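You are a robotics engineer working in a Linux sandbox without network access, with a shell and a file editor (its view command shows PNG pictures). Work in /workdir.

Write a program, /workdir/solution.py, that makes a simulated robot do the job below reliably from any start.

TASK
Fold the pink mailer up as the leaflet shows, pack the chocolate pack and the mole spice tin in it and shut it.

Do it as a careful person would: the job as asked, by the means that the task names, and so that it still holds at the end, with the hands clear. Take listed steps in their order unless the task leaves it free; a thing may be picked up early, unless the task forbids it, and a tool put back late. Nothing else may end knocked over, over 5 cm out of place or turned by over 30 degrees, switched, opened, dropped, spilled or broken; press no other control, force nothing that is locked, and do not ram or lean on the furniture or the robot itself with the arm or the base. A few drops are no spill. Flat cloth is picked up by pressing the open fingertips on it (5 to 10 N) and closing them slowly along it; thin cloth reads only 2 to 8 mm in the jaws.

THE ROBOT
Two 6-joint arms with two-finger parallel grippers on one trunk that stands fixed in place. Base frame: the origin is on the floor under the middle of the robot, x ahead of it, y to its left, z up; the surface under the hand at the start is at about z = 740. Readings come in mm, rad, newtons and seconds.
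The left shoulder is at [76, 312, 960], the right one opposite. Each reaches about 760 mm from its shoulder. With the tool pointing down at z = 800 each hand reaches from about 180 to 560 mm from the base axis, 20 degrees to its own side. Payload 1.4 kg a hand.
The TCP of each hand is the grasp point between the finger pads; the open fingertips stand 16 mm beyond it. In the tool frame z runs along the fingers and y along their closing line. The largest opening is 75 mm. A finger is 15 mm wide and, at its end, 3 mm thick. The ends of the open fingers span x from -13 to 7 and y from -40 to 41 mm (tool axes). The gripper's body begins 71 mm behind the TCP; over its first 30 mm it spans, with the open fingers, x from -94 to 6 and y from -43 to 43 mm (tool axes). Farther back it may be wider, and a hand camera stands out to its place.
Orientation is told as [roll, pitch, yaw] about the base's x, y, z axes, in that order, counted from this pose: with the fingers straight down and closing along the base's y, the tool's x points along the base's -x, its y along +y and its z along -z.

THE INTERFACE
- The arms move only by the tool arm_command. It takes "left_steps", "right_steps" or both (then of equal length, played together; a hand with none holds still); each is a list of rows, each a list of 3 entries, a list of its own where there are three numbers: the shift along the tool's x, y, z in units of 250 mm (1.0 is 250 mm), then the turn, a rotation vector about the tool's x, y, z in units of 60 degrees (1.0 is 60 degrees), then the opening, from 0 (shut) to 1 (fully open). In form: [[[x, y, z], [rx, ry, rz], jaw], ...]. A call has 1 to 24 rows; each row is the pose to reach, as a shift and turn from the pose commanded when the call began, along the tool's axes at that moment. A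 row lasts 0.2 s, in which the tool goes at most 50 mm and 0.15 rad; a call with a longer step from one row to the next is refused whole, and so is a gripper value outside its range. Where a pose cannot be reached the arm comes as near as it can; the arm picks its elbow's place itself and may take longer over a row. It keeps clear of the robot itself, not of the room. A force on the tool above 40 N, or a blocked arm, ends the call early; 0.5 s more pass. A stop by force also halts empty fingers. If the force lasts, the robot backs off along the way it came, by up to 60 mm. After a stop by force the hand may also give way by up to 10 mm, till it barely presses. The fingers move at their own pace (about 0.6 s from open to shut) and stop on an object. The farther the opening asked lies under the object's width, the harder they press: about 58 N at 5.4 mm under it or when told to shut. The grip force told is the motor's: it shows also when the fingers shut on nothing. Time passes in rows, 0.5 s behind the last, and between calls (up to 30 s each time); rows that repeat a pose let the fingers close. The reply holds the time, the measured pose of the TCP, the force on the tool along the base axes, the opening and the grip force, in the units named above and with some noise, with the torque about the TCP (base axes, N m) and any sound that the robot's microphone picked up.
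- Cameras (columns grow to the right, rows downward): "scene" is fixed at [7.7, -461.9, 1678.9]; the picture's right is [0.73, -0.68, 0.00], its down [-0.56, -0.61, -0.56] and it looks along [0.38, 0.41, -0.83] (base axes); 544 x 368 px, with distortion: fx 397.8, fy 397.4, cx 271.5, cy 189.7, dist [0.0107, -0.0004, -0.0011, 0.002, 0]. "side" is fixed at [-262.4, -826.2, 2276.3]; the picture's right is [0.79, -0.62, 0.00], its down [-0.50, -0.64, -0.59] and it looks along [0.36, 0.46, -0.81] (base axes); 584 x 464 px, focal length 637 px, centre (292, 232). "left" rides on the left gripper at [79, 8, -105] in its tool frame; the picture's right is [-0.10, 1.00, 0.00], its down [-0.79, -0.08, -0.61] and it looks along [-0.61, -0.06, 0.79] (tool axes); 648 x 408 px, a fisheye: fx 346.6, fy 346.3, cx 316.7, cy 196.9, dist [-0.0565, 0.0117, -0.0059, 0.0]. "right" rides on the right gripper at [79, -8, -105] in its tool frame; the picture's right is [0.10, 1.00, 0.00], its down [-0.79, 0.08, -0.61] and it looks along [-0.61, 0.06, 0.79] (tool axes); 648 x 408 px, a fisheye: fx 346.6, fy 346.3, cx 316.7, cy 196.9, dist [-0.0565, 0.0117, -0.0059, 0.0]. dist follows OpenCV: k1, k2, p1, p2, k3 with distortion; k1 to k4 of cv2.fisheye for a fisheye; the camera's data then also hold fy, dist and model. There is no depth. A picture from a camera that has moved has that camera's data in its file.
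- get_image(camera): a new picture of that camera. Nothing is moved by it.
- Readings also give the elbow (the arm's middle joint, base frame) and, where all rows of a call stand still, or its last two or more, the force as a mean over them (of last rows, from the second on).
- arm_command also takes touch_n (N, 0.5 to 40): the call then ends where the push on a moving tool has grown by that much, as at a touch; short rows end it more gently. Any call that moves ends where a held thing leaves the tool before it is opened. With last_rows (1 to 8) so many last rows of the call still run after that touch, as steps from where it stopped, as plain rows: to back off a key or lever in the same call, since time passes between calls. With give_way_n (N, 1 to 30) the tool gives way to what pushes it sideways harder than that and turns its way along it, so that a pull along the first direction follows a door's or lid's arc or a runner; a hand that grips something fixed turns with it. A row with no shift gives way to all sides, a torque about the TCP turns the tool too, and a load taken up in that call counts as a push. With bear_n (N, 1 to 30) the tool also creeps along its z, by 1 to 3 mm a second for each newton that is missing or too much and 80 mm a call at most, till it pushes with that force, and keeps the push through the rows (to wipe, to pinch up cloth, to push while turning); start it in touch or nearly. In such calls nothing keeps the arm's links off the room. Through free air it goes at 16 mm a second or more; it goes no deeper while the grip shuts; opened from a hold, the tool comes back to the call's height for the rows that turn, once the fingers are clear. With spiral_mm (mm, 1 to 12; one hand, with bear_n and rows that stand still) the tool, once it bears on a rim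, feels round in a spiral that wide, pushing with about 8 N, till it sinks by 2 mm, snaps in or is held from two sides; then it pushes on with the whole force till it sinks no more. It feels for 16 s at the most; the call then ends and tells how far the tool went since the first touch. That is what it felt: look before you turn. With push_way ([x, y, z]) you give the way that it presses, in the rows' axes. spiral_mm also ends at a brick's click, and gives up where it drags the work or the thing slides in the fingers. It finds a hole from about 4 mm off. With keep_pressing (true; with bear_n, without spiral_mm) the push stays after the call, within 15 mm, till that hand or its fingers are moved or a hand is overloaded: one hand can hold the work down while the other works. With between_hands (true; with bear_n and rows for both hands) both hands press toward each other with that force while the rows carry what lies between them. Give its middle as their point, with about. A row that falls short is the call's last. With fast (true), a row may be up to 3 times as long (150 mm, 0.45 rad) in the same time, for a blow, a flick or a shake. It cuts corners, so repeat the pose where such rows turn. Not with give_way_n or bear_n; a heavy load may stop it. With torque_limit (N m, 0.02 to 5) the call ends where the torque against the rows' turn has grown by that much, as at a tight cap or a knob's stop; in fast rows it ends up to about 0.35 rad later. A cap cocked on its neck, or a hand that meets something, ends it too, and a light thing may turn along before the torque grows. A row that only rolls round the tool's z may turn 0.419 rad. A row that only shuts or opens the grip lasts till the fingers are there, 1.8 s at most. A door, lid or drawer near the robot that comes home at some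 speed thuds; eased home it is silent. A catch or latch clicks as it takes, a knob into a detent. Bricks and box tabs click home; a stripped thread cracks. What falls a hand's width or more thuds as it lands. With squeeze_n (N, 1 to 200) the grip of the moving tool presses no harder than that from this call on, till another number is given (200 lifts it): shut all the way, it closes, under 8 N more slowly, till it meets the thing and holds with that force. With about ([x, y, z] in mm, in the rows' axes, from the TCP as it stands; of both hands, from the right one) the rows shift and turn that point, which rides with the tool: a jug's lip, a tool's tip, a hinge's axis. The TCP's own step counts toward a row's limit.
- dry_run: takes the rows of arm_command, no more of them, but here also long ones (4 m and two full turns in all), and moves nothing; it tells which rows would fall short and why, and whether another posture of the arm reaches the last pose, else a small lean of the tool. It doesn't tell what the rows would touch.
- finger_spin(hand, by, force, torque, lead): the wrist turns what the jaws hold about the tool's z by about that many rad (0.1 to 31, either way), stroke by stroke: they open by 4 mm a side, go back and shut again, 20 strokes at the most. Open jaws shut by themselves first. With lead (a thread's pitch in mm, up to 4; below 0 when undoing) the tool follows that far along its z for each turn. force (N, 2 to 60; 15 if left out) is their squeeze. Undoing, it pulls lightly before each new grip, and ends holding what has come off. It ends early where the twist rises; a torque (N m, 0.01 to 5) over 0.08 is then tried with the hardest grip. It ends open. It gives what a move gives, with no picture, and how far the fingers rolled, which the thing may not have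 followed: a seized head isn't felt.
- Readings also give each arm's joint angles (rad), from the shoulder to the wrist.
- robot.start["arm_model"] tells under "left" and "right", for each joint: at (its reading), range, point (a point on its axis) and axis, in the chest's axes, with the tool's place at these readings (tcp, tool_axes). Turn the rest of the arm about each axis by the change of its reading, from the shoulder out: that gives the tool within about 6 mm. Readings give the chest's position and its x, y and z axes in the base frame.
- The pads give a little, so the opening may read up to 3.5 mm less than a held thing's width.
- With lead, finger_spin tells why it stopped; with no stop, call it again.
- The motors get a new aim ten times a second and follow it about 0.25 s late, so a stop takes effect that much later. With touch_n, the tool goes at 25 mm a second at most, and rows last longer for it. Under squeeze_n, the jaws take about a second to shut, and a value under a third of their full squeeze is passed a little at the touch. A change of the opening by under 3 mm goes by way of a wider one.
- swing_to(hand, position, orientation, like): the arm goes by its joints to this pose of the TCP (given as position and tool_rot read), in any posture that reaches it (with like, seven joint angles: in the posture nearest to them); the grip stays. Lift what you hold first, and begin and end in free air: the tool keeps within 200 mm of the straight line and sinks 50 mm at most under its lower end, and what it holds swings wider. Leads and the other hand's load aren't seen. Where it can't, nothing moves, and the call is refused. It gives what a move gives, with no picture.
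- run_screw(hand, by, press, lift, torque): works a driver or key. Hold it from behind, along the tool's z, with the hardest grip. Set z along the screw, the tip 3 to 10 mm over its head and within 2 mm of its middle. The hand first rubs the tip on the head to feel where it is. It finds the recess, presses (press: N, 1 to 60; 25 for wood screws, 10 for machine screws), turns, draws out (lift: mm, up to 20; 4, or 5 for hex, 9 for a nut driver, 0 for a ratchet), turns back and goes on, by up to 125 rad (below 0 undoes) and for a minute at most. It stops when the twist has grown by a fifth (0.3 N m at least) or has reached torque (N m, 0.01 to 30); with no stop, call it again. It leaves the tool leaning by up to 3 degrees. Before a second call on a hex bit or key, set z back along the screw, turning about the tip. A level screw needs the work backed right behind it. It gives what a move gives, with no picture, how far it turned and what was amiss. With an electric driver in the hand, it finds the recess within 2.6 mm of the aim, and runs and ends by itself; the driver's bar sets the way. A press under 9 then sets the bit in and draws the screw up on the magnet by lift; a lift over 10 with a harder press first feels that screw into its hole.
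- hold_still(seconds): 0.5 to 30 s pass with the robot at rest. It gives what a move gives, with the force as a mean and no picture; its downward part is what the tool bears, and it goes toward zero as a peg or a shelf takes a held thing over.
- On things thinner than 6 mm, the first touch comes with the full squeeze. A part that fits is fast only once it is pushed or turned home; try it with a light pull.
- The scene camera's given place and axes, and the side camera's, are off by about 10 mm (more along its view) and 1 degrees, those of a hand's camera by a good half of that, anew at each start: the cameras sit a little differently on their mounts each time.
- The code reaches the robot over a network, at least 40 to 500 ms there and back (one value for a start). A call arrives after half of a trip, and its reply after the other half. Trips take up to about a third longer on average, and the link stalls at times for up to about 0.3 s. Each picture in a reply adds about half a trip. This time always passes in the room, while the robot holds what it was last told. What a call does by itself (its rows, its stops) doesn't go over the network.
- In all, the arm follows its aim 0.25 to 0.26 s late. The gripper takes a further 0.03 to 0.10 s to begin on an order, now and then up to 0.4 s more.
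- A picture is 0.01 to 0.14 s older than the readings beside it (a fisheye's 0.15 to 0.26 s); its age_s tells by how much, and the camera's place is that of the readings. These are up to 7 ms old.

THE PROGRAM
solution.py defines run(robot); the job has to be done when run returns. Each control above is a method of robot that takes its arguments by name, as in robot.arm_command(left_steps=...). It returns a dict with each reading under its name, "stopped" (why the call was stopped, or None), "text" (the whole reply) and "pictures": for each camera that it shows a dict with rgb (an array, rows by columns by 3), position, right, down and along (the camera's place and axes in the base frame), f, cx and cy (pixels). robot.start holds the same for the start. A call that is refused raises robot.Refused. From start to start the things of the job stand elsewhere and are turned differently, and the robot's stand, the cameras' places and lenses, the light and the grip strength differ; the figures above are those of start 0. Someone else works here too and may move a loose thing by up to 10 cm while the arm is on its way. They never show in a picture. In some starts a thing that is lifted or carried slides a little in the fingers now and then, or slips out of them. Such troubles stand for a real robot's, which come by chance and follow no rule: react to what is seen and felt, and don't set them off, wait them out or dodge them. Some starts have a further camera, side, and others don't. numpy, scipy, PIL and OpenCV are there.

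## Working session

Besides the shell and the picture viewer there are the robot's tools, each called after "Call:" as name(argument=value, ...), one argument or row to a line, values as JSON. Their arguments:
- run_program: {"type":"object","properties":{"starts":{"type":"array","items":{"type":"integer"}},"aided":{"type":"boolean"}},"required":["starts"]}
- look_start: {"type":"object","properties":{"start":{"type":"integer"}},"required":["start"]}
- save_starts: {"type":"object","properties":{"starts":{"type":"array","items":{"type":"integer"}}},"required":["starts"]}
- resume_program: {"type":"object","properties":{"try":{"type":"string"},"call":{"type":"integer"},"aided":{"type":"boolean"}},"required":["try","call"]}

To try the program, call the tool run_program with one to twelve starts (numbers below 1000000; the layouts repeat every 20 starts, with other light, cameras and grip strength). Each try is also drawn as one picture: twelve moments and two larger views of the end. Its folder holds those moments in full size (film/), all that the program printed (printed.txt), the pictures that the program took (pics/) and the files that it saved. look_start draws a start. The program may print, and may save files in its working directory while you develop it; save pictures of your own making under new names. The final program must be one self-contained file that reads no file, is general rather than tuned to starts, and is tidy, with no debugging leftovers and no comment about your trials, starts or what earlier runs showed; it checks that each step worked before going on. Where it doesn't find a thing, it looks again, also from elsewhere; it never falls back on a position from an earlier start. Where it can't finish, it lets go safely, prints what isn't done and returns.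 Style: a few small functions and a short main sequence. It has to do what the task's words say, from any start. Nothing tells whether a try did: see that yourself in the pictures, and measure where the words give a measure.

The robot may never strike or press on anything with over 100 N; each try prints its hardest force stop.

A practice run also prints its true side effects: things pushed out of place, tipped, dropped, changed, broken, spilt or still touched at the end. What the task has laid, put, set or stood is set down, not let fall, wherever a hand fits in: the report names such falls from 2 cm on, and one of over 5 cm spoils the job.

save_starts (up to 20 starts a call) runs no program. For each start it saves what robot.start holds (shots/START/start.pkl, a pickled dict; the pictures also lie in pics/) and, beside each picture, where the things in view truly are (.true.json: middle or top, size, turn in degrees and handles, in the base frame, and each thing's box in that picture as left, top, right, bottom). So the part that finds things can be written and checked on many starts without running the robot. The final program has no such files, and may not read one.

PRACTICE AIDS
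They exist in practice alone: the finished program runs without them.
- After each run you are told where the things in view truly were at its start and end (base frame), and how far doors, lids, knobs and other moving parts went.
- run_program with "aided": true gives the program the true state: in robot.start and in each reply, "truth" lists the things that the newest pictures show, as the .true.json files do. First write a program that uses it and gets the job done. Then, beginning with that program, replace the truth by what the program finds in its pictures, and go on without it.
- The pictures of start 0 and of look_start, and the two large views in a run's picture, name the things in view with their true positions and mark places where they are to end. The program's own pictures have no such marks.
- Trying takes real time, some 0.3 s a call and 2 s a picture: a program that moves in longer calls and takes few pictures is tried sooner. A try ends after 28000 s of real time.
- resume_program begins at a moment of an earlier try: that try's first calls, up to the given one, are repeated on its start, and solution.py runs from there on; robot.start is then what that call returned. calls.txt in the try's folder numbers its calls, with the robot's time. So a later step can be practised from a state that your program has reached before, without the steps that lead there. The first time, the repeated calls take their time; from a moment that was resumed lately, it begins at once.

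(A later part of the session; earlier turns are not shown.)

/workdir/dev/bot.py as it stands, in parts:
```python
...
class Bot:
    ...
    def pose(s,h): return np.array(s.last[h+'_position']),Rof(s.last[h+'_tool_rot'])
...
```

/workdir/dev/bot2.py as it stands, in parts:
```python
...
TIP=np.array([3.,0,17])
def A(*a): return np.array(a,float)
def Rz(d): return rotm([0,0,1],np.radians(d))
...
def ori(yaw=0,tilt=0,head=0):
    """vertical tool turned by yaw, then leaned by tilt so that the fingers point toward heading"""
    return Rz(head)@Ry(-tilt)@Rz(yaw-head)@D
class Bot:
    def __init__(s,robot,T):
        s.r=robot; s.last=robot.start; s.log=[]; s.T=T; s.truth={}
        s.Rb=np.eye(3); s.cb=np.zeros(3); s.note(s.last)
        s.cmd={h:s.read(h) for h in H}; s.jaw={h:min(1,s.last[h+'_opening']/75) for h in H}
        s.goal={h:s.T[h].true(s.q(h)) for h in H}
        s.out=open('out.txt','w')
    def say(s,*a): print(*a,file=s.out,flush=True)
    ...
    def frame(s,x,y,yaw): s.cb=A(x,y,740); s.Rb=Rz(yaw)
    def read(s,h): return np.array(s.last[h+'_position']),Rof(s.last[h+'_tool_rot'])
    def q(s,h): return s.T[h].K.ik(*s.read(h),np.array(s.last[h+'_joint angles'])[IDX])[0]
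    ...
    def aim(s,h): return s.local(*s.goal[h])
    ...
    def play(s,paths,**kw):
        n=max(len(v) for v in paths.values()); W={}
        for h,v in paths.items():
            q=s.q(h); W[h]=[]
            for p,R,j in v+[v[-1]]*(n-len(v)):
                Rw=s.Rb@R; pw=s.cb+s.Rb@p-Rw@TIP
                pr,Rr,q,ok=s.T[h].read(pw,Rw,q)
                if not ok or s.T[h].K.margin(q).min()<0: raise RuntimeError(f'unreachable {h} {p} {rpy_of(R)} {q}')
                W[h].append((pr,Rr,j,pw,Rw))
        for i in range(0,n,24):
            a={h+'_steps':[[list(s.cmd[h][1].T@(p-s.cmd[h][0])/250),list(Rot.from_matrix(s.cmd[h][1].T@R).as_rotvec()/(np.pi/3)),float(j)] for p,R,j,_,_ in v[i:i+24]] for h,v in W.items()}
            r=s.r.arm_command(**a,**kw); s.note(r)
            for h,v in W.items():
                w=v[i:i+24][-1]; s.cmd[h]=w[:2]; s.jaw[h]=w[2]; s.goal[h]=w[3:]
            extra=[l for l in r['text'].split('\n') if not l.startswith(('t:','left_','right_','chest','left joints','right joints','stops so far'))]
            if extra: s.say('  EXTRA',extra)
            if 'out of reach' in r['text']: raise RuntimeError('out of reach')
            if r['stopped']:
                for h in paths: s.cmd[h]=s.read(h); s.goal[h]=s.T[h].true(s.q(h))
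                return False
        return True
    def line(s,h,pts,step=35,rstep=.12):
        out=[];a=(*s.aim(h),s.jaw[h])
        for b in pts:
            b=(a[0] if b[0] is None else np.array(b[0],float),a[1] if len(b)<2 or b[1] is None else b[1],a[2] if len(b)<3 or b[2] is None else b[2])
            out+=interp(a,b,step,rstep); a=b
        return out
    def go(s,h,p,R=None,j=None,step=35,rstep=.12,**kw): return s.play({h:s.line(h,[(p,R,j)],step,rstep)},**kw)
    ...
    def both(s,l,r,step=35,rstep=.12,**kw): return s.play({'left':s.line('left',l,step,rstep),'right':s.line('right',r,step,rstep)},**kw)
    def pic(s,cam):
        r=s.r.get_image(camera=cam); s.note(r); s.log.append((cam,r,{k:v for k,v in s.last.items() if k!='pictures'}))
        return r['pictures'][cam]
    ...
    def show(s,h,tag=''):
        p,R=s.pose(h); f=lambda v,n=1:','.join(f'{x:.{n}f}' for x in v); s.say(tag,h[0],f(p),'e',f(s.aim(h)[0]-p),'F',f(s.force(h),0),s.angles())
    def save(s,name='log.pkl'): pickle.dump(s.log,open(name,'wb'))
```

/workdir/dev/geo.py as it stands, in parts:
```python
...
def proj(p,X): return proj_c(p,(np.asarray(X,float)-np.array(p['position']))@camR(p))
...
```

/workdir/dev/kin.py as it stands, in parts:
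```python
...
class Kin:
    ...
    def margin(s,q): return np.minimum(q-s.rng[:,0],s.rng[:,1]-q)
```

View /workdir/pics/all_scene.png

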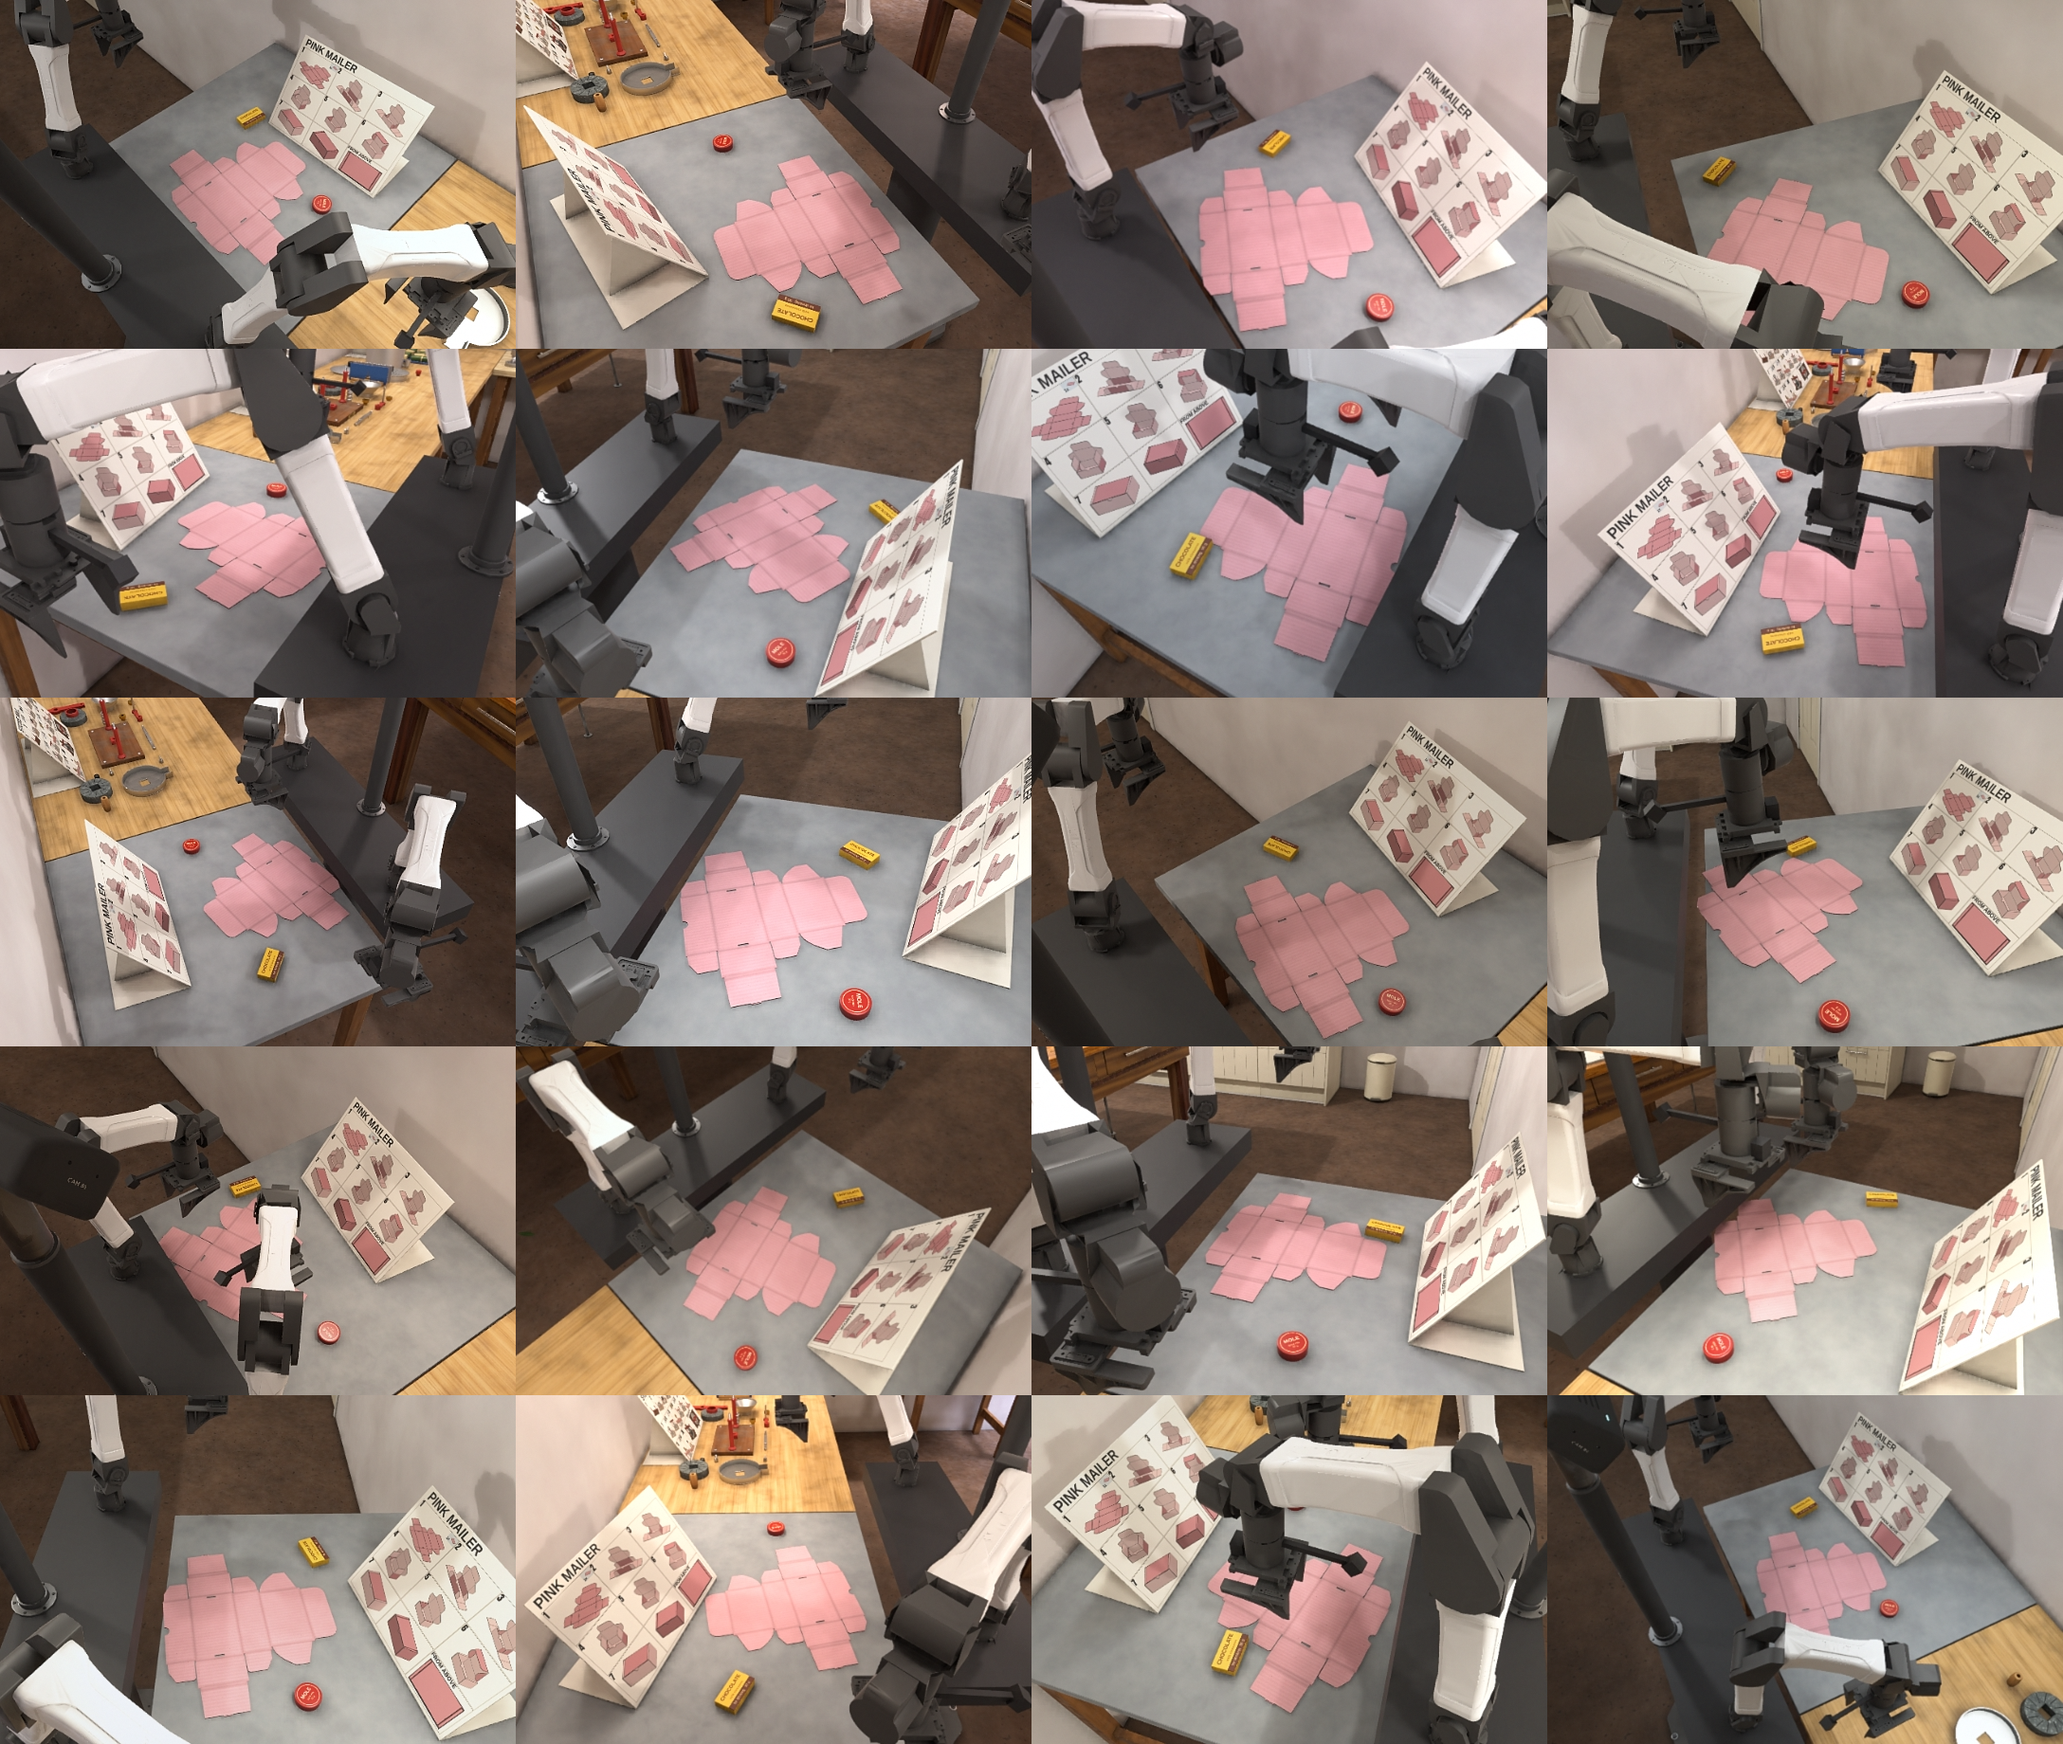

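```bash
cd /workdir; cat > dev/t.py <<'E'
from geo import *
import pickle
ims=[]
for s in range(20):
    S=pickle.load(open(f'../shots/{s}/start.pkl','rb')); P=S['pictures']
    p=P['side'] if 'side' in P else P['scene']
    xs=np.arange(900,0,-2.5); ys=np.arange(650,-550,-2.5)
    X=np.stack([*np.meshgrid(xs,ys,indexing='ij'),np.full((len(xs),len(ys)),740.)],-1)
    uv=proj(p,X).astype(np.float32); im=cv2.remap(p['rgb'],uv[...,0],uv[...,1],cv2.INTER_LINEAR)
    for x in range(100,900,100): cv2.line(im,(0,int((900-x)/2.5)),(480,int((900-x)/2.5)),(0,255,255) if x==300 else (0,120,120),1)
    for y in range(-400,601,200): cv2.line(im,(int((650-y)/2.5),0),(int((650-y)/2.5),360),(0,255,255) if y==0 else (0,120,120),1)
    cv2.putText(im,str(s)+('s' if 'side' in P else ''),(5,25),0,.9,(255,255,0),2); ims.append(im)
Image.fromarray(np.vstack([np.hstack(ims[i:i+4]) for i in range(0,20,4)])).save('../pics/a.png')
E
cd dev; python3 t.py
```

```text
(no output)
```

View /workdir/pics/a.png

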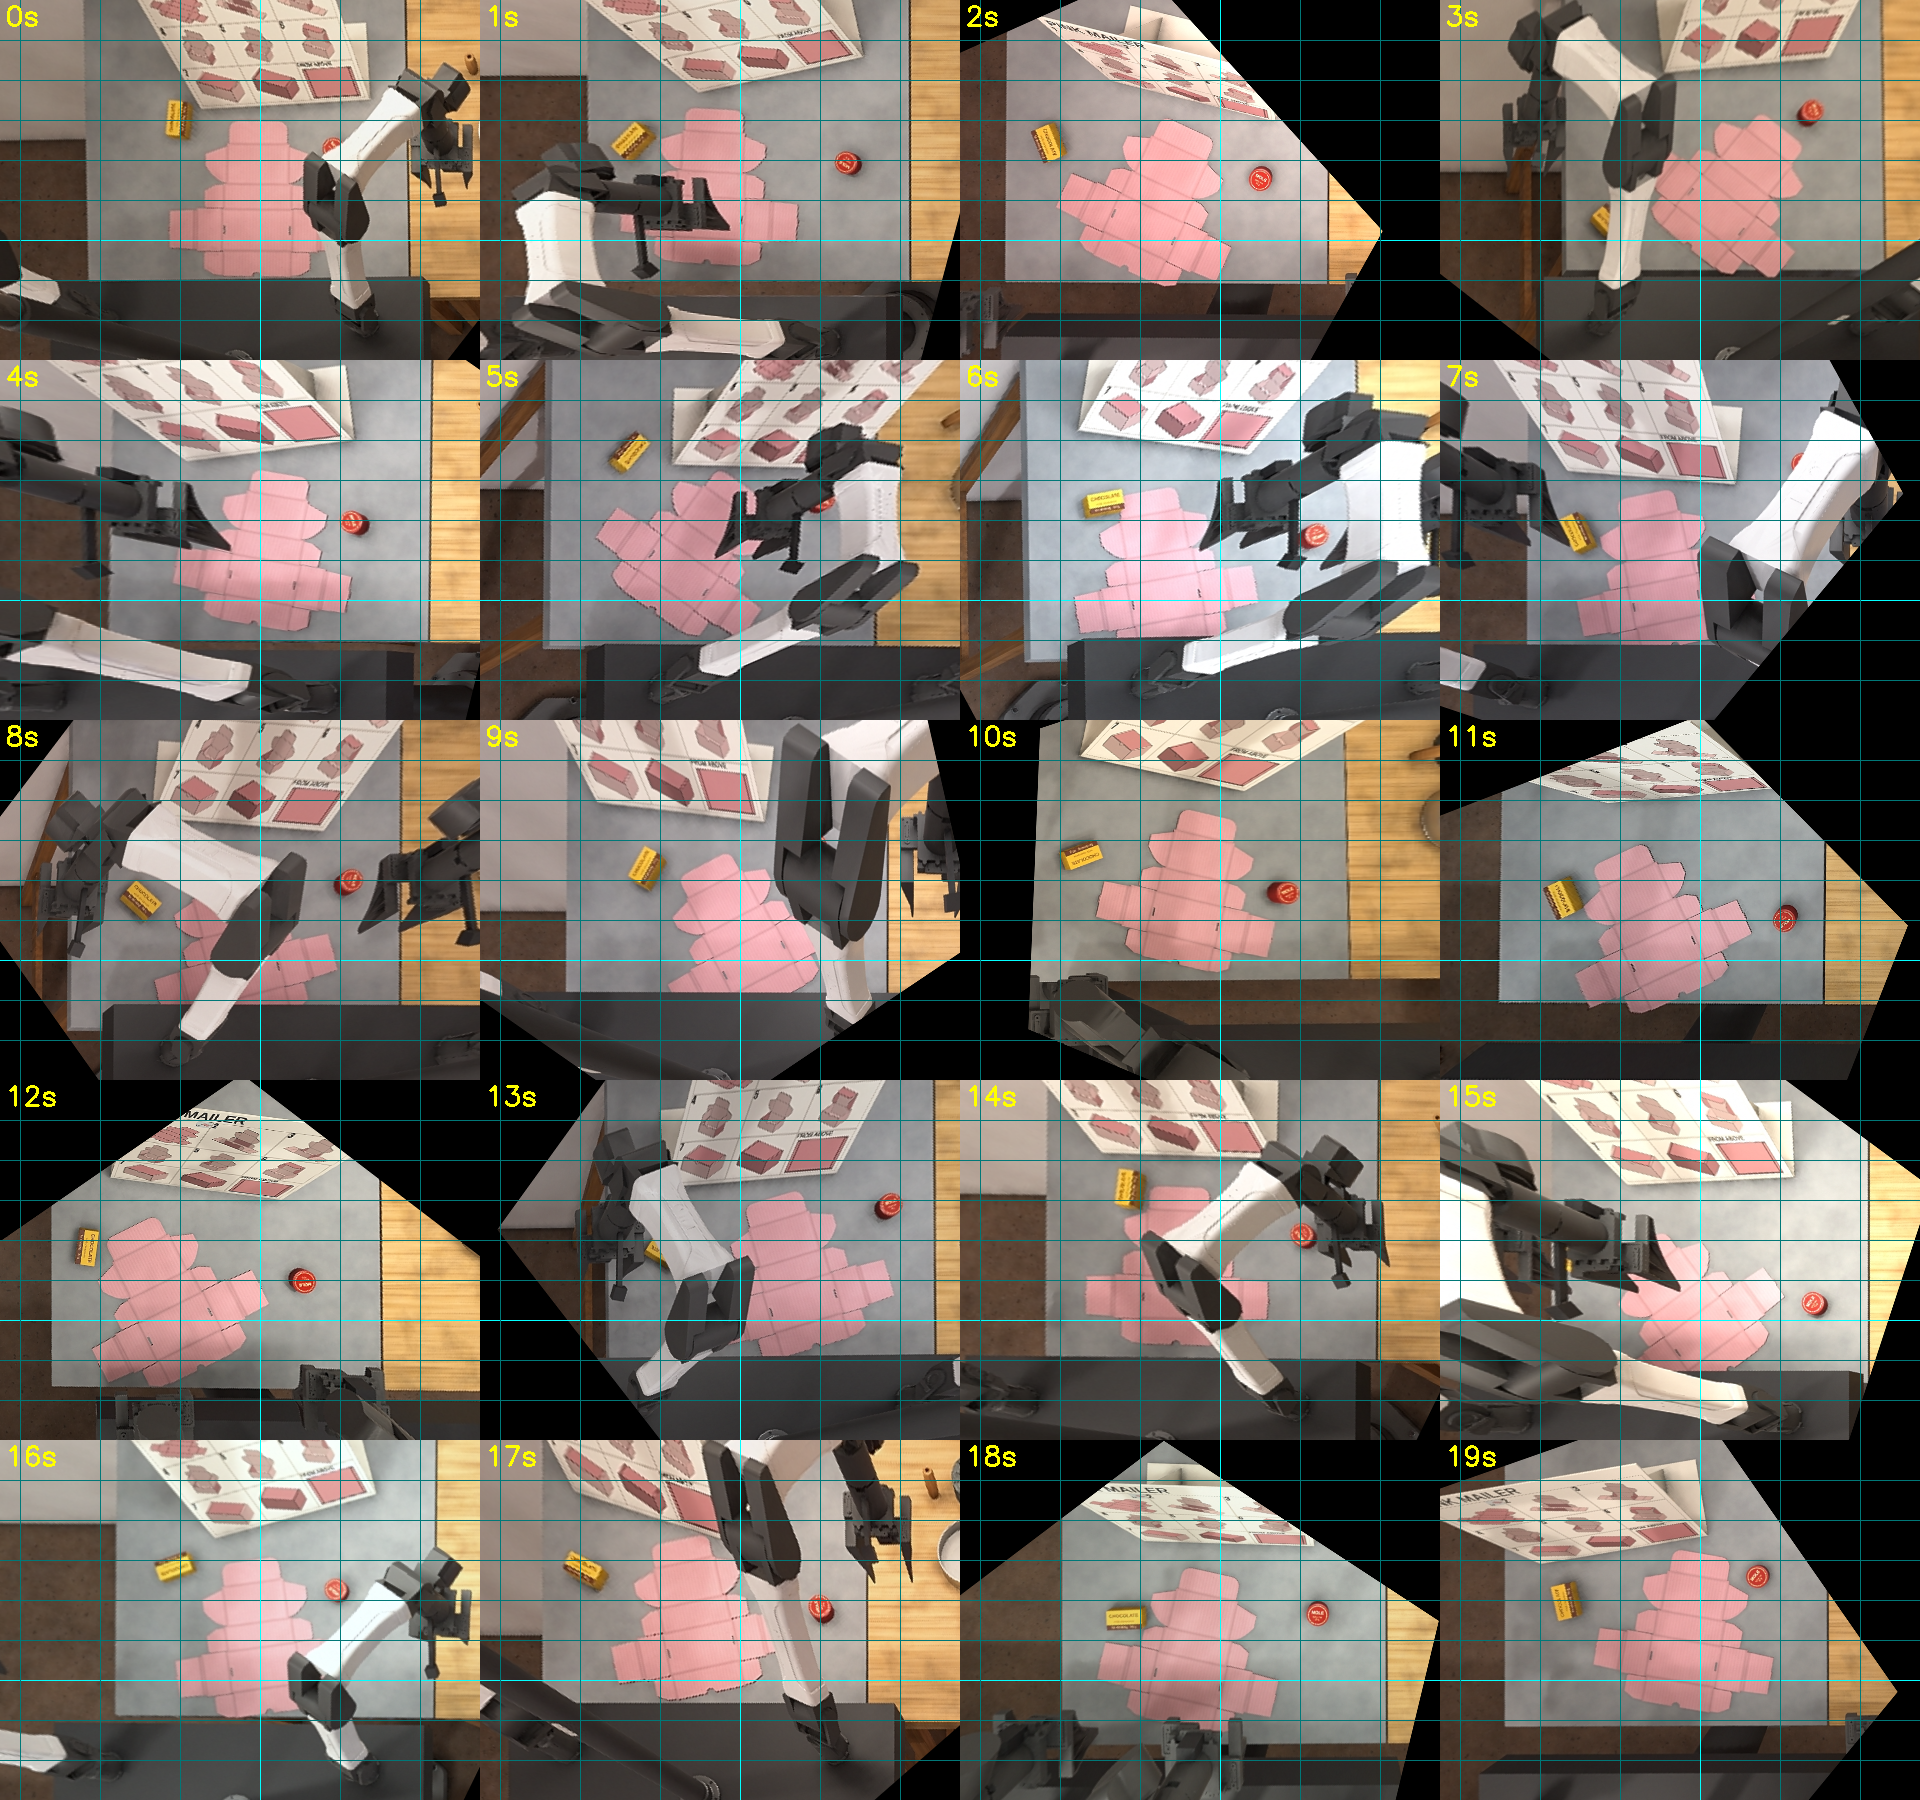

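```bash
cd /workdir
head -8 runs/013_start0/out.txt; cat runs/012_start0/solution.py; cat runs/012_start0/out.txt | head -70; cat dev/bot.py | head -30
```

```text
edge [  75.7 -131.9    2.4] [ 3. -9.  6.] -0.0 box -0,-0,2 -2 t0 
20 [  76.  -130.7   10.6] [ 1. -4. -4.] 9.4 box -0,-0,2 -2 t0 RBE=9
40 [  75.6 -125.5   22.3] [ 0. -5. -2.] 24.4 box -0,-0,2 -2 t0 RBE=24
60 [  75.6 -114.3   35.8] [  1. -10.   6.] 45.7 box -0,1,2 -2 t0 RBE=46
off [  75.9 -143.2   17.9] [-1.  1.  2.] 19.0 box -0,1,2 -2 t0 RBE=19
70 [  74.3 -101.6   28. ] [ 3. -2. -2.] 59.2 box -0,-0,2 -2 t0 RBE=59
  released [  74.2 -117.9   10.6] [-1. -0.  2.] 28.3 box 1,0,2 -2 t0 RBE=28
90 [ 73.7 -90.1  30.7] [ 1. -2. -3.] 81.9 box 1,0,2 -2 t0 RBE=82
import sys; sys.path.insert(0,'/workdir/dev')
from bot2 import *
def run(robot):
    b=Bot(robot,pickle.load(open('/workdir/dev/cal0.pkl','rb'))); b.frame(318.3,10,-1.8)
    h='left'
    b.via(h,[((80,50,60),ori(0,30,-90),0),((80,50,10),)]); b.go(h,(80,50,-3),step=3)
    h='right'
    for lean in (8,18,30,42,55,65):
      for pre,st in ((4,1.5),(7,1.5),(7,4),(10,1.5)):
        R=ori(0,lean,90); o=R@A(0,37.5,0); z0=2.3*np.sin(np.radians(lean))
        dv=(b.Rb.T@(A(*b.truth['right back ear']['pivot'])-b.cb))[1]+85; e=-132+dv
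        P=lambda v,z:A(75,e+v,z0+z)+o
        if (pre,st)==(4,1.5): b.go(h,P(-15,20),R,1)
        b.play({h:b.line(h,[(P(-6,5),R,1),(P(-5,-.5),),(P(-3,-.5),),(P(0,-.5),),(P(pre/2,-.5),),(P(pre,-.5),)])})
        p1=b.pose(h)[0]-P(0,0); f1=b.force(h)
        b.go(h,P(pre+.5,11),step=st); p2=b.pose(h)[0]-P(0,0)
        b.say(lean,pre,st,'dv %.0f'%dv,p1[1:].round(1),f1[1:].round(),p2[1:].round(1),b.force(h)[1:].round(),b.seen['right back ear']['now'])
        b.go(h,P(-10,12))
8 4 1.5 dv 1 [-0.1  0.9] [-4.  1.] [1.7 9. ] [ 0. -3.] 0.9
8 7 1.5 dv -0 [-1.1 -0.2] [-5.  4.] [1.5 7.3] [-1. -2.] 7.8
8 7 4 dv -0 [1.  0.3] [-3.  1.] [3.8 8.6] [ 1. -2.] 0.8
8 10 1.5 dv -0 [ 1.5 -0.3] [-6.  2.] [2.2 7.2] [-3. -2.] 8.7
18 4 1.5 dv -0 [-5.4 -0.9] [-6.  6.] [1.5 8.5] [-0. -2.] 0.0
18 7 1.5 dv -0 [0.6 0. ] [-5.  3.] [2.9 7.6] [ 0. -2.] 0.5
18 7 4 dv -0 [-3.9 -0.9] [-5.  6.] [4.1 7.9] [-1. -1.] 1.2
18 10 1.5 dv -0 [-0.8 -1. ] [-6.  5.] [1.3 5.2] [-3. -3.] 7.0
30 4 1.5 dv -0 [-4.  -0.6] [-7.  9.] [2.2 7.4] [-1. -2.] 0.0
30 7 1.5 dv -1 [-3.1 -1.2] [-10.  12.] [4.9 8. ] [ 0. -1.] 0.0
30 7 4 dv -1 [-4.  -1.1] [-9. 11.] [4.  7.8] [-0. -2.] 0.0
30 10 1.5 dv -1 [-3.8 -1.8] [-10.  12.] [6.6 8.1] [ 0. -1.] 0.4
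42 4 1.5 dv -1 [-1. -0.] [-4.  5.] [2.4 7.7] [ 1. -2.] 0.0
42 7 1.5 dv -1 [-3.  -0.8] [-14.  15.] [4.5 7.2] [-1. -2.] 0.5
42 7 4 dv -1 [2.1 0.2] [-7.  8.] [5.4 8.2] [-0. -2.] 0.8
42 10 1.5 dv -0 [-1.  -0.9] [-15.  14.] [7.1 7.3] [-1. -2.] 0.6
55 4 1.5 dv -0 [0.2 0.4] [-8.  4.] [1.  5.2] [-3. -3.] 5.9
55 7 1.5 dv -0 [ 1.4 -0.1] [-13.   9.] [1.8 3.6] [-4. -2.] 3.7
55 7 4 dv -0 [ 1.3 -0. ] [-13.  10.] [1.5 2.6] [-5. -2.] 2.9
55 10 1.5 dv -0 [ 2.6 -0.1] [-16.  10.] [3.  1.2] [-7. -3.] 1.2
65 4 1.5 dv 1 [-0.1  0.3] [-11.   4.] [0.8 4. ] [-6. -2.] 5.0
65 7 1.5 dv 1 [ 1.6 -0.2] [-15.   8.] [2.4 3.2] [-7. -3.] 3.7
65 7 4 dv 2 [ 1.1 -0.1] [-16.   6.] [1.8 2.5] [-8. -2.] 2.9
65 10 1.5 dv 2 [ 2.8 -0.1] [-17.   7.] [3.6 1.5] [-9. -4.] 1.7
from kin import *
import pickle
H=('left','right')
def seedq(h,p,R):
    s=1 if h=='left' else -1
    w=p-R[:,2]*150
    a=-s*np.arctan2(w[1]-s*300,w[0]-60)
    yaw=np.arctan2(-R[0,1],R[1,1])
    return np.array([a,.7,1.4,1.,1.57,np.clip(a+s*yaw,-2,2)])
def interp(a,b,step=40,rstep=.13,n=None):
    (p0,R0,j0),(p1,R1,j1)=a,b
    rv=Rot.from_matrix(R0.T@R1).as_rotvec()
    if n is None: n=int(max(np.linalg.norm(p1-p0)/step,np.linalg.norm(rv)/rstep))+1
    return [(p0+(p1-p0)*k/n,R0@Rot.from_rotvec(rv*k/n).as_matrix(),j1) for k in range(1,n+1)]
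class Bot:
    def __init__(s,robot):
        s.r=robot; s.last=robot.start; s.log=[]
        st=robot.start
        if 'arm_model' not in st:
            st=pickle.load(open('/workdir/shots/0/start.pkl','rb'))
        s.K={h:Kin(st,h) for h in H}
        s.cmd={h:(*s.pose(h),min(1,s.last[h+'_opening']/75)) for h in H}
    def pose(s,h): return np.array(s.last[h+'_position']),Rof(s.last[h+'_tool_rot'])
    def q(s,h): return np.array(s.last[h+'_joint angles'])[IDX]
    def force(s,h): return np.array(s.last[h+'_wrist_force'])
    def rows(s,h,path):
        p0,R0,_=s.cmd[h]
        return [[list(R0.T@(p-p0)/250),list(Rot.from_matrix(R0.T@R).as_rotvec()/(np.pi/3)),float(j)] for p,R,j in path]
    def check(s,h,path):
        q=s.q(h)
```

```bash
cd /workdir
python3 - <<'E'
import re
s=open('dev/bot2.py').read()
s=s.replace("s.cmd[h]=w[:2]; s.jaw[h]=w[2]; s.goal[h]=w[3:]","s.cmd[h]=w[:2]; s.jaw[h]=w[2]; s.goal[h]=w[3:]\n                s.jl.append((h,s.T[h].K.ik(*w[:2],s.q(h))[0],s.q(h),np.r_[r[h+'_wrist_force'],r[h+'_wrist_torque']],s.tag))")
s=s.replace("s.truth={}\n","s.truth={}; s.jl=[]; s.tag=''\n",1)
open('dev/bot2.py','w').write(s)
E
cat > solution.py <<'E'
import sys; sys.path.insert(0,'/workdir/dev')
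from bot2 import *
def run(robot):
    b=Bot(robot,pickle.load(open('/workdir/dev/cal0.pkl','rb'))); b.frame(318.3,10,-1.8)
    rng=np.random.default_rng(0)
    def dry(h,p,R):
        Rw=b.Rb@R; pw=b.cb+b.Rb@p-Rw@TIP; pr,Rr,q,ok=b.T[h].read(pw,Rw,b.q(h))
        if not ok or b.T[h].K.margin(q).min()<0: return 'j'
        p0,R0=b.cmd[h]
        t=robot.dry_run(**{h+'_steps':[[list(R0.T@(pr-p0)/250),list(Rot.from_matrix(R0.T@Rr).as_rotvec()/(np.pi/3)),1]]})['text']
        return '.' if 'every row' in t else 'B' if 'body' in t else 'H' if 'other' in t else '?'
    h='left'
    for yaw0,dy in ((20,90),(-90,-90)):
        b.go(h,(-40,90,80),ori(yaw0,20,-50),1)
        for u in (-113,-85):
            for head in (0,-20,-40,-55,-70,-90):
                o=''
                for lean in (0,10,20,30,40,50,60,70):
                    R=ori(head+dy,lean,head); o+=dry(h,A(u,50,2)+R@A(0,np.sign(dy)*-37.5,0)*(1 if (R@A(0,-np.sign(dy),0))[2]>=0 else -1),R)
                b.say(dy,u,head,o)
    for R in (ori(0,55,-90),ori(-90,10,0)):
        b.tag='free'; c=A(0,100,70); b.go(h,c,R,0)
        for k in range(14):
            d=rng.normal(size=3); d*=rng.choice([4,10,25])/np.linalg.norm(d)
            b.go(h,c+d,Rot.from_rotvec(rng.normal(size=3)*.03).as_matrix()@R,step=3)
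    b.tag='press'
    b.both([((0,120,40),ori(0,30,-90),0),((0,120,8),)],[((0,-120,40),ori(0,30,90),0),((0,-120,8),)])
    for z in (3,1,-1,-3):
        b.both([((0,120,z),)],[((0,-120,z),)],step=2); b.show('left'); b.show('right')
    def rigid(x,y,a): return [(A(x,y,0)+Rz(a)@A(0,120,-3),)],[(A(x,y,0)+Rz(a)@A(0,-120,-3),)]
    for x,y,a in ((15,0,0),(0,30,0),(0,60,10),(0,60,22),(0,60,35)):
        b.both(*rigid(x,y,a),step=4); b.show('left'); b.show('right')
    b.both([(b.aim('left')[0]+[0,0,60],)],[(b.aim('right')[0]+[0,0,60],)]); b.show('left')
    pickle.dump(b.jl,open('jl.pkl','wb'))
E
```

```text
(no output)
```

Call:
run_program(
  starts=[0],
  aided=true,
)

```text
start 0: the program crashed; ended at 167 s after 176 calls; force stops 0; side effects: gift box right side is still touched; gift box left side is still touched; picture: runs/014_start0/film.png
truly, at the start (base frame, mm): pink mailer middle [318.0, 10.0, 741.0], turned -92.0 degrees; chocolate pack middle [591.0, 195.0, 750.0], turned -7.0 degrees; pink mailer inside top [322.0, 10.0, 743.0], turned -92.0 degrees; mole spice tin middle [509.0, -191.0, 750.0], turned -144.0 degrees; masa trough middle [531.0, -632.0, 752.0], turned -82.0 degrees; pink mailer left inner wall middle [323.0, 199.0, 741.0], turned to -0.0 degrees (shut 90.0, open 0.0); pink mailer right inner wall middle [313.0, -179.0, 741.0], turned to -0.0 degrees (shut 90.0, open 0.0); crank grip middle [705.0, -535.0, 767.0], turned -90.0 degrees; pink mailer left wall top middle [323.0, 165.0, 741.0], turned to -0.0 degrees (shut 90.0, open 0.0); pink mailer right wall top middle [314.0, -145.0, 741.0], turned to -0.0 degrees (shut 90.0, open 0.0); pink mailer left outer wall middle [322.0, 130.0, 741.0], turned to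 -0.0 degrees (shut 90.0, open 0.0)
truly, at the end (base frame, mm): pink mailer middle [318.0, 60.0, 741.0], turned -69.0 degrees; chocolate pack middle [593.0, 215.0, 750.0], turned -29.0 degrees; pink mailer inside top [322.0, 62.0, 743.0], turned -69.0 degrees; mole spice tin middle [509.0, -191.0, 750.0], turned -144.0 degrees; pink mailer left outer wall middle [276.0, 173.0, 741.0], turned to -0.0 degrees (shut 90.0, open 0.0); pink mailer right outer wall middle [361.0, -52.0, 741.0], turned to -0.0 degrees (shut 90.0, open 0.0); pink mailer left wall top middle [264.0, 205.0, 741.0], turned to 0.5 degrees (shut 90.0, open 0.0); pink mailer right wall top middle [373.0, -84.0, 742.0], turned to 0.8 degrees (shut 90.0, open 0.0); pink mailer left inner wall middle [252.0, 237.0, 742.0], turned to -0.0 degrees (shut 90.0, open 0.0); pink mailer right back ear middle [433.0, -11.0, 742.0], turned to 0.1 degrees (shut 90.0, open 0.0); pink mailer right inner wall middle [385.0, -116.0, 742.0], turned to -0.0 degrees (shut 90.0, open 0.0); pink mailer left back ear middle [357.0, 190.0, 742.0], turned to 0.1 degrees (shut 90.0, open 0.0); pink mailer left front ear middle [204.0, 132.0, 742.0], turned to 0.1 degrees (shut 90.0, open 0.0); pink mailer right front ear middle [280.0, -69.0, 742.0], turned to 0.1 degrees (shut 90.0, open 0.0); pink mailer back wall middle [396.0, 90.0, 741.0], turned to 0.0 degrees (shut 90.0, open 0.0); pink mailer front wall middle [241.0, 31.0, 742.0], turned to 0.1 degrees (shut 90.0, open 0.0)
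truly, parts that move: pink mailer left inner wall turns from 90 (shut) to 0 (open) degrees: -0 at the start, -0 to -0 on the way, -0 at the end; pink mailer right inner wall turns from 90 (shut) to 0 (open) degrees: -0 at the start, -0 to -0 on the way, -0 at the end; pink mailer left wall top turns from 90 (shut) to 0 (open) degrees: -0 at the start, -0 to 0.5 on the way, 0.5 at the end; pink mailer right wall top turns from 90 (shut) to 0 (open) degrees: -0 at the start, -0 to 1 on the way, 0.8 at the end; pink mailer left outer wall turns from 90 (shut) to 0 (open) degrees: -0 at the start, -0 to -0 on the way, -0 at the end; pink mailer left front ear turns from 90 (shut) to 0 (open) degrees: -0 at the start, -0 to 0.1 on the way, 0.1 at the end; pink mailer front wall turns from 90 (shut) to 0 (open) degrees: 0 at the start, 0 to 0.1 on the way, 0.1 at the end; pink mailer left back ear turns from 90 (shut) to 0 (open) degrees: 0 at the start, 0 to 0.1 on the way, 0.1 at the end
Traceback (most recent call last):
  File "solution.py", line 32, in run
    b.both(*rigid(x,y,a),step=4); b.show('left'); b.show('right')
    ~~~~~~^^^^^^^^^^^^^^^^^^^^^^
  File "/workdir/dev/bot2.py", line 60, in both
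    def both(s,l,r,step=35,rstep=.12,**kw): return s.play({'left':s.line('left',l,step,rstep),'right':s.line('right',r,step,rstep)},**kw)
                                                   ~~~~~~^^^^^^^^^^^^^^^^^^^^^^^^^^^^^^^^^^^^^^^^^^^^^^^^^^^^^^^^^^^^^^^^^^^^^^^^^^^^^^^^
  File "/workdir/dev/bot2.py", line 47, in play
    if 'out of reach' in r['text']: raise RuntimeError('out of reach')
                                    ^^^^^^^^^^^^^^^^^^^^^^^^^^^^^^^^^^
RuntimeError: out of reach
```

```bash
cd /workdir; cat $(ls -d runs/* | tail -1)/out.txt
```

```text
90 -113 0 jjjjjjjj
90 -113 -20 ..jjjjjj
90 -113 -40 ...BBjjj
90 -113 -55 ....BBjj
90 -113 -70 ....BBjj
90 -113 -90 ....BBBB
90 -85 0 jjjjjjjj
90 -85 -20 ....Bjjj
90 -85 -40 ....BBjj
90 -85 -55 ....BBjj
90 -85 -70 ....BBBj
90 -85 -90 ....BBBB
-90 -113 0 .BBBBBBB
-90 -113 -20 BBBBBBBB
-90 -113 -40 BBBBBBBj
-90 -113 -55 BBBBBBjj
-90 -113 -70 BBBBBjjj
-90 -113 -90 BBBBBjjj
-90 -85 0 ...BBBBB
-90 -85 -20 .BBBBBBB
-90 -85 -40 BBBBBBBj
-90 -85 -55 BBBBBBjj
-90 -85 -70 BBBBBBjj
-90 -85 -90 Bjjjjjjj
 l -0.5,120.4,3.3 e 0.5,-0.4,-0.3 F 0,1,3 box -0,-0,1 -2 t0 
 r -0.5,-120.0,3.9 e 0.5,-0.0,-0.9 F 1,-1,5 box -0,-0,1 -2 t0 
 l -0.8,120.0,2.9 e 0.8,0.0,-1.9 F -2,2,5 box -0,-0,1 -2 t0 
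 r -0.6,-119.7,3.8 e 0.6,-0.3,-2.8 F -1,-2,6 box -0,-0,1 -2 t0 
 l -0.9,119.5,2.3 e 0.9,0.5,-3.3 F -2,3,8 box -0,-0,1 -2 t0 
 r -1.0,-119.2,3.2 e 1.0,-0.8,-4.2 F 0,-3,11 box -0,-0,1 -2 t0 
 l -1.2,119.2,1.8 e 1.2,0.8,-4.8 F -1,7,16 box -0,-0,1 -2 t0 
 r -1.3,-119.0,2.8 e 1.3,-1.0,-5.8 F 1,-7,15 box -0,-0,1 -2 t0 
 l 0.3,119.3,2.6 e 14.7,0.7,-5.6 F -5,3,10 box -0,-0,1 -2 t0 
 r 0.9,-119.8,3.7 e 14.1,-0.2,-6.7 F -5,-3,9 box -0,-0,1 -2 t0 
 l -0.2,144.2,2.2 e 0.2,5.8,-5.2 F 2,2,6 box -2,24,1 -2 t0 RWT=1
 r -4.8,-92.0,2.5 e 4.8,2.0,-5.5 F 3,-14,20 box -2,24,1 -2 t0 RWT=1
 l -16.4,170.1,2.0 e -4.4,8.1,-5.0 F 3,1,6 box -6,50,1 3 t0 RWT=1
 r 4.2,-63.3,3.1 e 16.7,5.1,-6.1 F -6,-10,14 box -6,50,1 3 t0 RWT=1
 l -32.9,167.7,1.5 e -12.0,3.6,-4.5 F 4,7,13 box -5,52,1 10 t0 
 r 23.4,-54.7,3.3 e 21.6,3.4,-6.3 F -8,-6,12 box -5,52,1 10 t0 
  EXTRA ["left hand out of reach, approached as far as the arm can: row 6 (row 6: the arm would meet the robot's body; short by 7.0 mm and 0.0 rad)"]
```

```bash
cd /workdir; cat >> dev/bot2.py <<'E'
def session(robot,body,cal='/workdir/dev/cal0.pkl',frame=(318.3,10,-1.8)):
    import traceback
    b=Bot(robot,pickle.load(open(cal,'rb'))); b.frame(*frame)
    try: body(b)
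    except Exception: b.say(traceback.format_exc()[-700:])
    pickle.dump(b.jl,open('jl.pkl','wb')); b.save()
E
cat > solution.py <<'E'
import sys; sys.path.insert(0,'/workdir/dev')
from bot2 import *
def body(b):
    rng=np.random.default_rng(0)
    h='left'
    for R in (ori(0,55,-90),ori(-90,10,0)):
        b.tag='free'; c=A(0,100,70); b.go(h,c,R,0)
        for k in range(16):
            d=rng.normal(size=3); d*=rng.choice([4,10,25])/np.linalg.norm(d)
            b.go(h,c+d,Rot.from_rotvec(rng.normal(size=3)*.03).as_matrix()@R,step=3)
    b.tag='press'
    b.both([((0,120,40),ori(0,30,-90),0),((0,120,8),)],[((0,-120,40),ori(0,30,90),0),((0,-120,8),)])
    for z in (3,1,-1):
        b.both([((0,120,z),)],[((0,-120,z),)],step=2)
    def rigid(x,y,a): return [(A(x,y,0)+Rz(a)@A(0,120,-1),)],[(A(x,y,0)+Rz(a)@A(0,-120,-1),)]
    for x,y,a in ((10,0,0),(20,0,0),(30,0,0),(30,30,0),(20,70,0),(20,110,-12),(20,110,-24),(20,110,-36),(20,110,-46)):
        b.both(*rigid(x,y,a),step=4); b.show('left'); b.show('right')
    b.both([(b.aim('left')[0]+[0,0,60],)],[(b.aim('right')[0]+[0,0,60],)]); b.show('left')
def run(robot): session(robot,body)
E
```

```text
(no output)
```

Call:
run_program(
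  starts=[0],
  aided=true,
)

```text
start 0: the program ran to its end; ended at 118 s after 47 calls; force stops 0; side effects: gift box right side is still touched; gift box left side is still touched; picture: runs/015_start0/film.png
truly, at the start (base frame, mm): pink mailer middle [318.0, 10.0, 741.0], turned -92.0 degrees; chocolate pack middle [591.0, 195.0, 750.0], turned -7.0 degrees; pink mailer inside top [322.0, 10.0, 743.0], turned -92.0 degrees; mole spice tin middle [509.0, -191.0, 750.0], turned -144.0 degrees; masa trough middle [531.0, -632.0, 752.0], turned -82.0 degrees; pink mailer left inner wall middle [323.0, 199.0, 741.0], turned to -0.0 degrees (shut 90.0, open 0.0); pink mailer right inner wall middle [313.0, -179.0, 741.0], turned to -0.0 degrees (shut 90.0, open 0.0); crank grip middle [705.0, -535.0, 767.0], turned -90.0 degrees; pink mailer left wall top middle [323.0, 165.0, 741.0], turned to -0.0 degrees (shut 90.0, open 0.0); pink mailer right wall top middle [314.0, -145.0, 741.0], turned to -0.0 degrees (shut 90.0, open 0.0); pink mailer left outer wall middle [322.0, 130.0, 741.0], turned to -0.0 degrees (shut 90.0, open 0.0)
truly, at the end (base frame, mm): pink mailer middle [333.0, 127.0, 741.0], turned -121.0 degrees; chocolate pack middle [599.0, 195.0, 750.0], turned -1.0 degrees; pink mailer inside top [337.0, 125.0, 743.0], turned -121.0 degrees; mole spice tin middle [509.0, -191.0, 750.0], turned -144.0 degrees; pink mailer right outer wall middle [271.0, 24.0, 741.0], turned to -0.0 degrees (shut 90.0, open 0.0); pink mailer left outer wall middle [395.0, 230.0, 741.0], turned to -0.0 degrees (shut 90.0, open 0.0); pink mailer right wall top middle [253.0, -6.0, 742.0], turned to 0.3 degrees (shut 90.0, open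 0.0); pink mailer left wall top middle [413.0, 259.0, 741.0], turned to 0.1 degrees (shut 90.0, open 0.0); pink mailer left back ear middle [458.0, 177.0, 742.0], turned to 0.1 degrees (shut 90.0, open 0.0); pink mailer left inner wall middle [430.0, 289.0, 742.0], turned to -0.0 degrees (shut 90.0, open 0.0); pink mailer right inner wall middle [236.0, -35.0, 742.0], turned to -0.0 degrees (shut 90.0, open 0.0); pink mailer right back ear middle [348.0, -7.0, 742.0], turned to 0.1 degrees (shut 90.0, open 0.0); pink mailer right front ear middle [208.0, 77.0, 742.0], turned to 0.0 degrees (shut 90.0, open 0.0); pink mailer left front ear middle [319.0, 261.0, 742.0], turned to 0.0 degrees (shut 90.0, open 0.0); pink mailer back wall middle [404.0, 84.0, 741.0], turned to 0.0 degrees (shut 90.0, open 0.0); pink mailer left lid wing middle [526.0, 128.0, 742.0], turned to 0.0 degrees (shut 90.0, open 0.0)
truly, parts that move: pink mailer left inner wall turns from 90 (shut) to 0 (open) degrees: -0 at the start, -0 to -0 on the way, -0 at the end; pink mailer right inner wall turns from 90 (shut) to 0 (open) degrees: -0 at the start, -0 to -0 on the way, -0 at the end; pink mailer left wall top turns from 90 (shut) to 0 (open) degrees: -0 at the start, -0 to 0.1 on the way, 0.1 at the end; pink mailer right wall top turns from 90 (shut) to 0 (open) degrees: -0 at the start, -0 to 0.3 on the way, 0.3 at the end; pink mailer left outer wall turns from 90 (shut) to 0 (open) degrees: -0 at the start, -0 to -0 on the way, -0 at the end; pink mailer left back ear turns from 90 (shut) to 0 (open) degrees: 0 at the start, 0 to 0.1 on the way, 0.1 at the end; pink mailer left front ear turns from 90 (shut) to 0 (open) degrees: -0 at the start, -0 to -0 on the way, 0 at the end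; pink mailer back wall turns from 90 (shut) to 0 (open) degrees: -0 at the start, -0 to -0 on the way, 0 at the end
```

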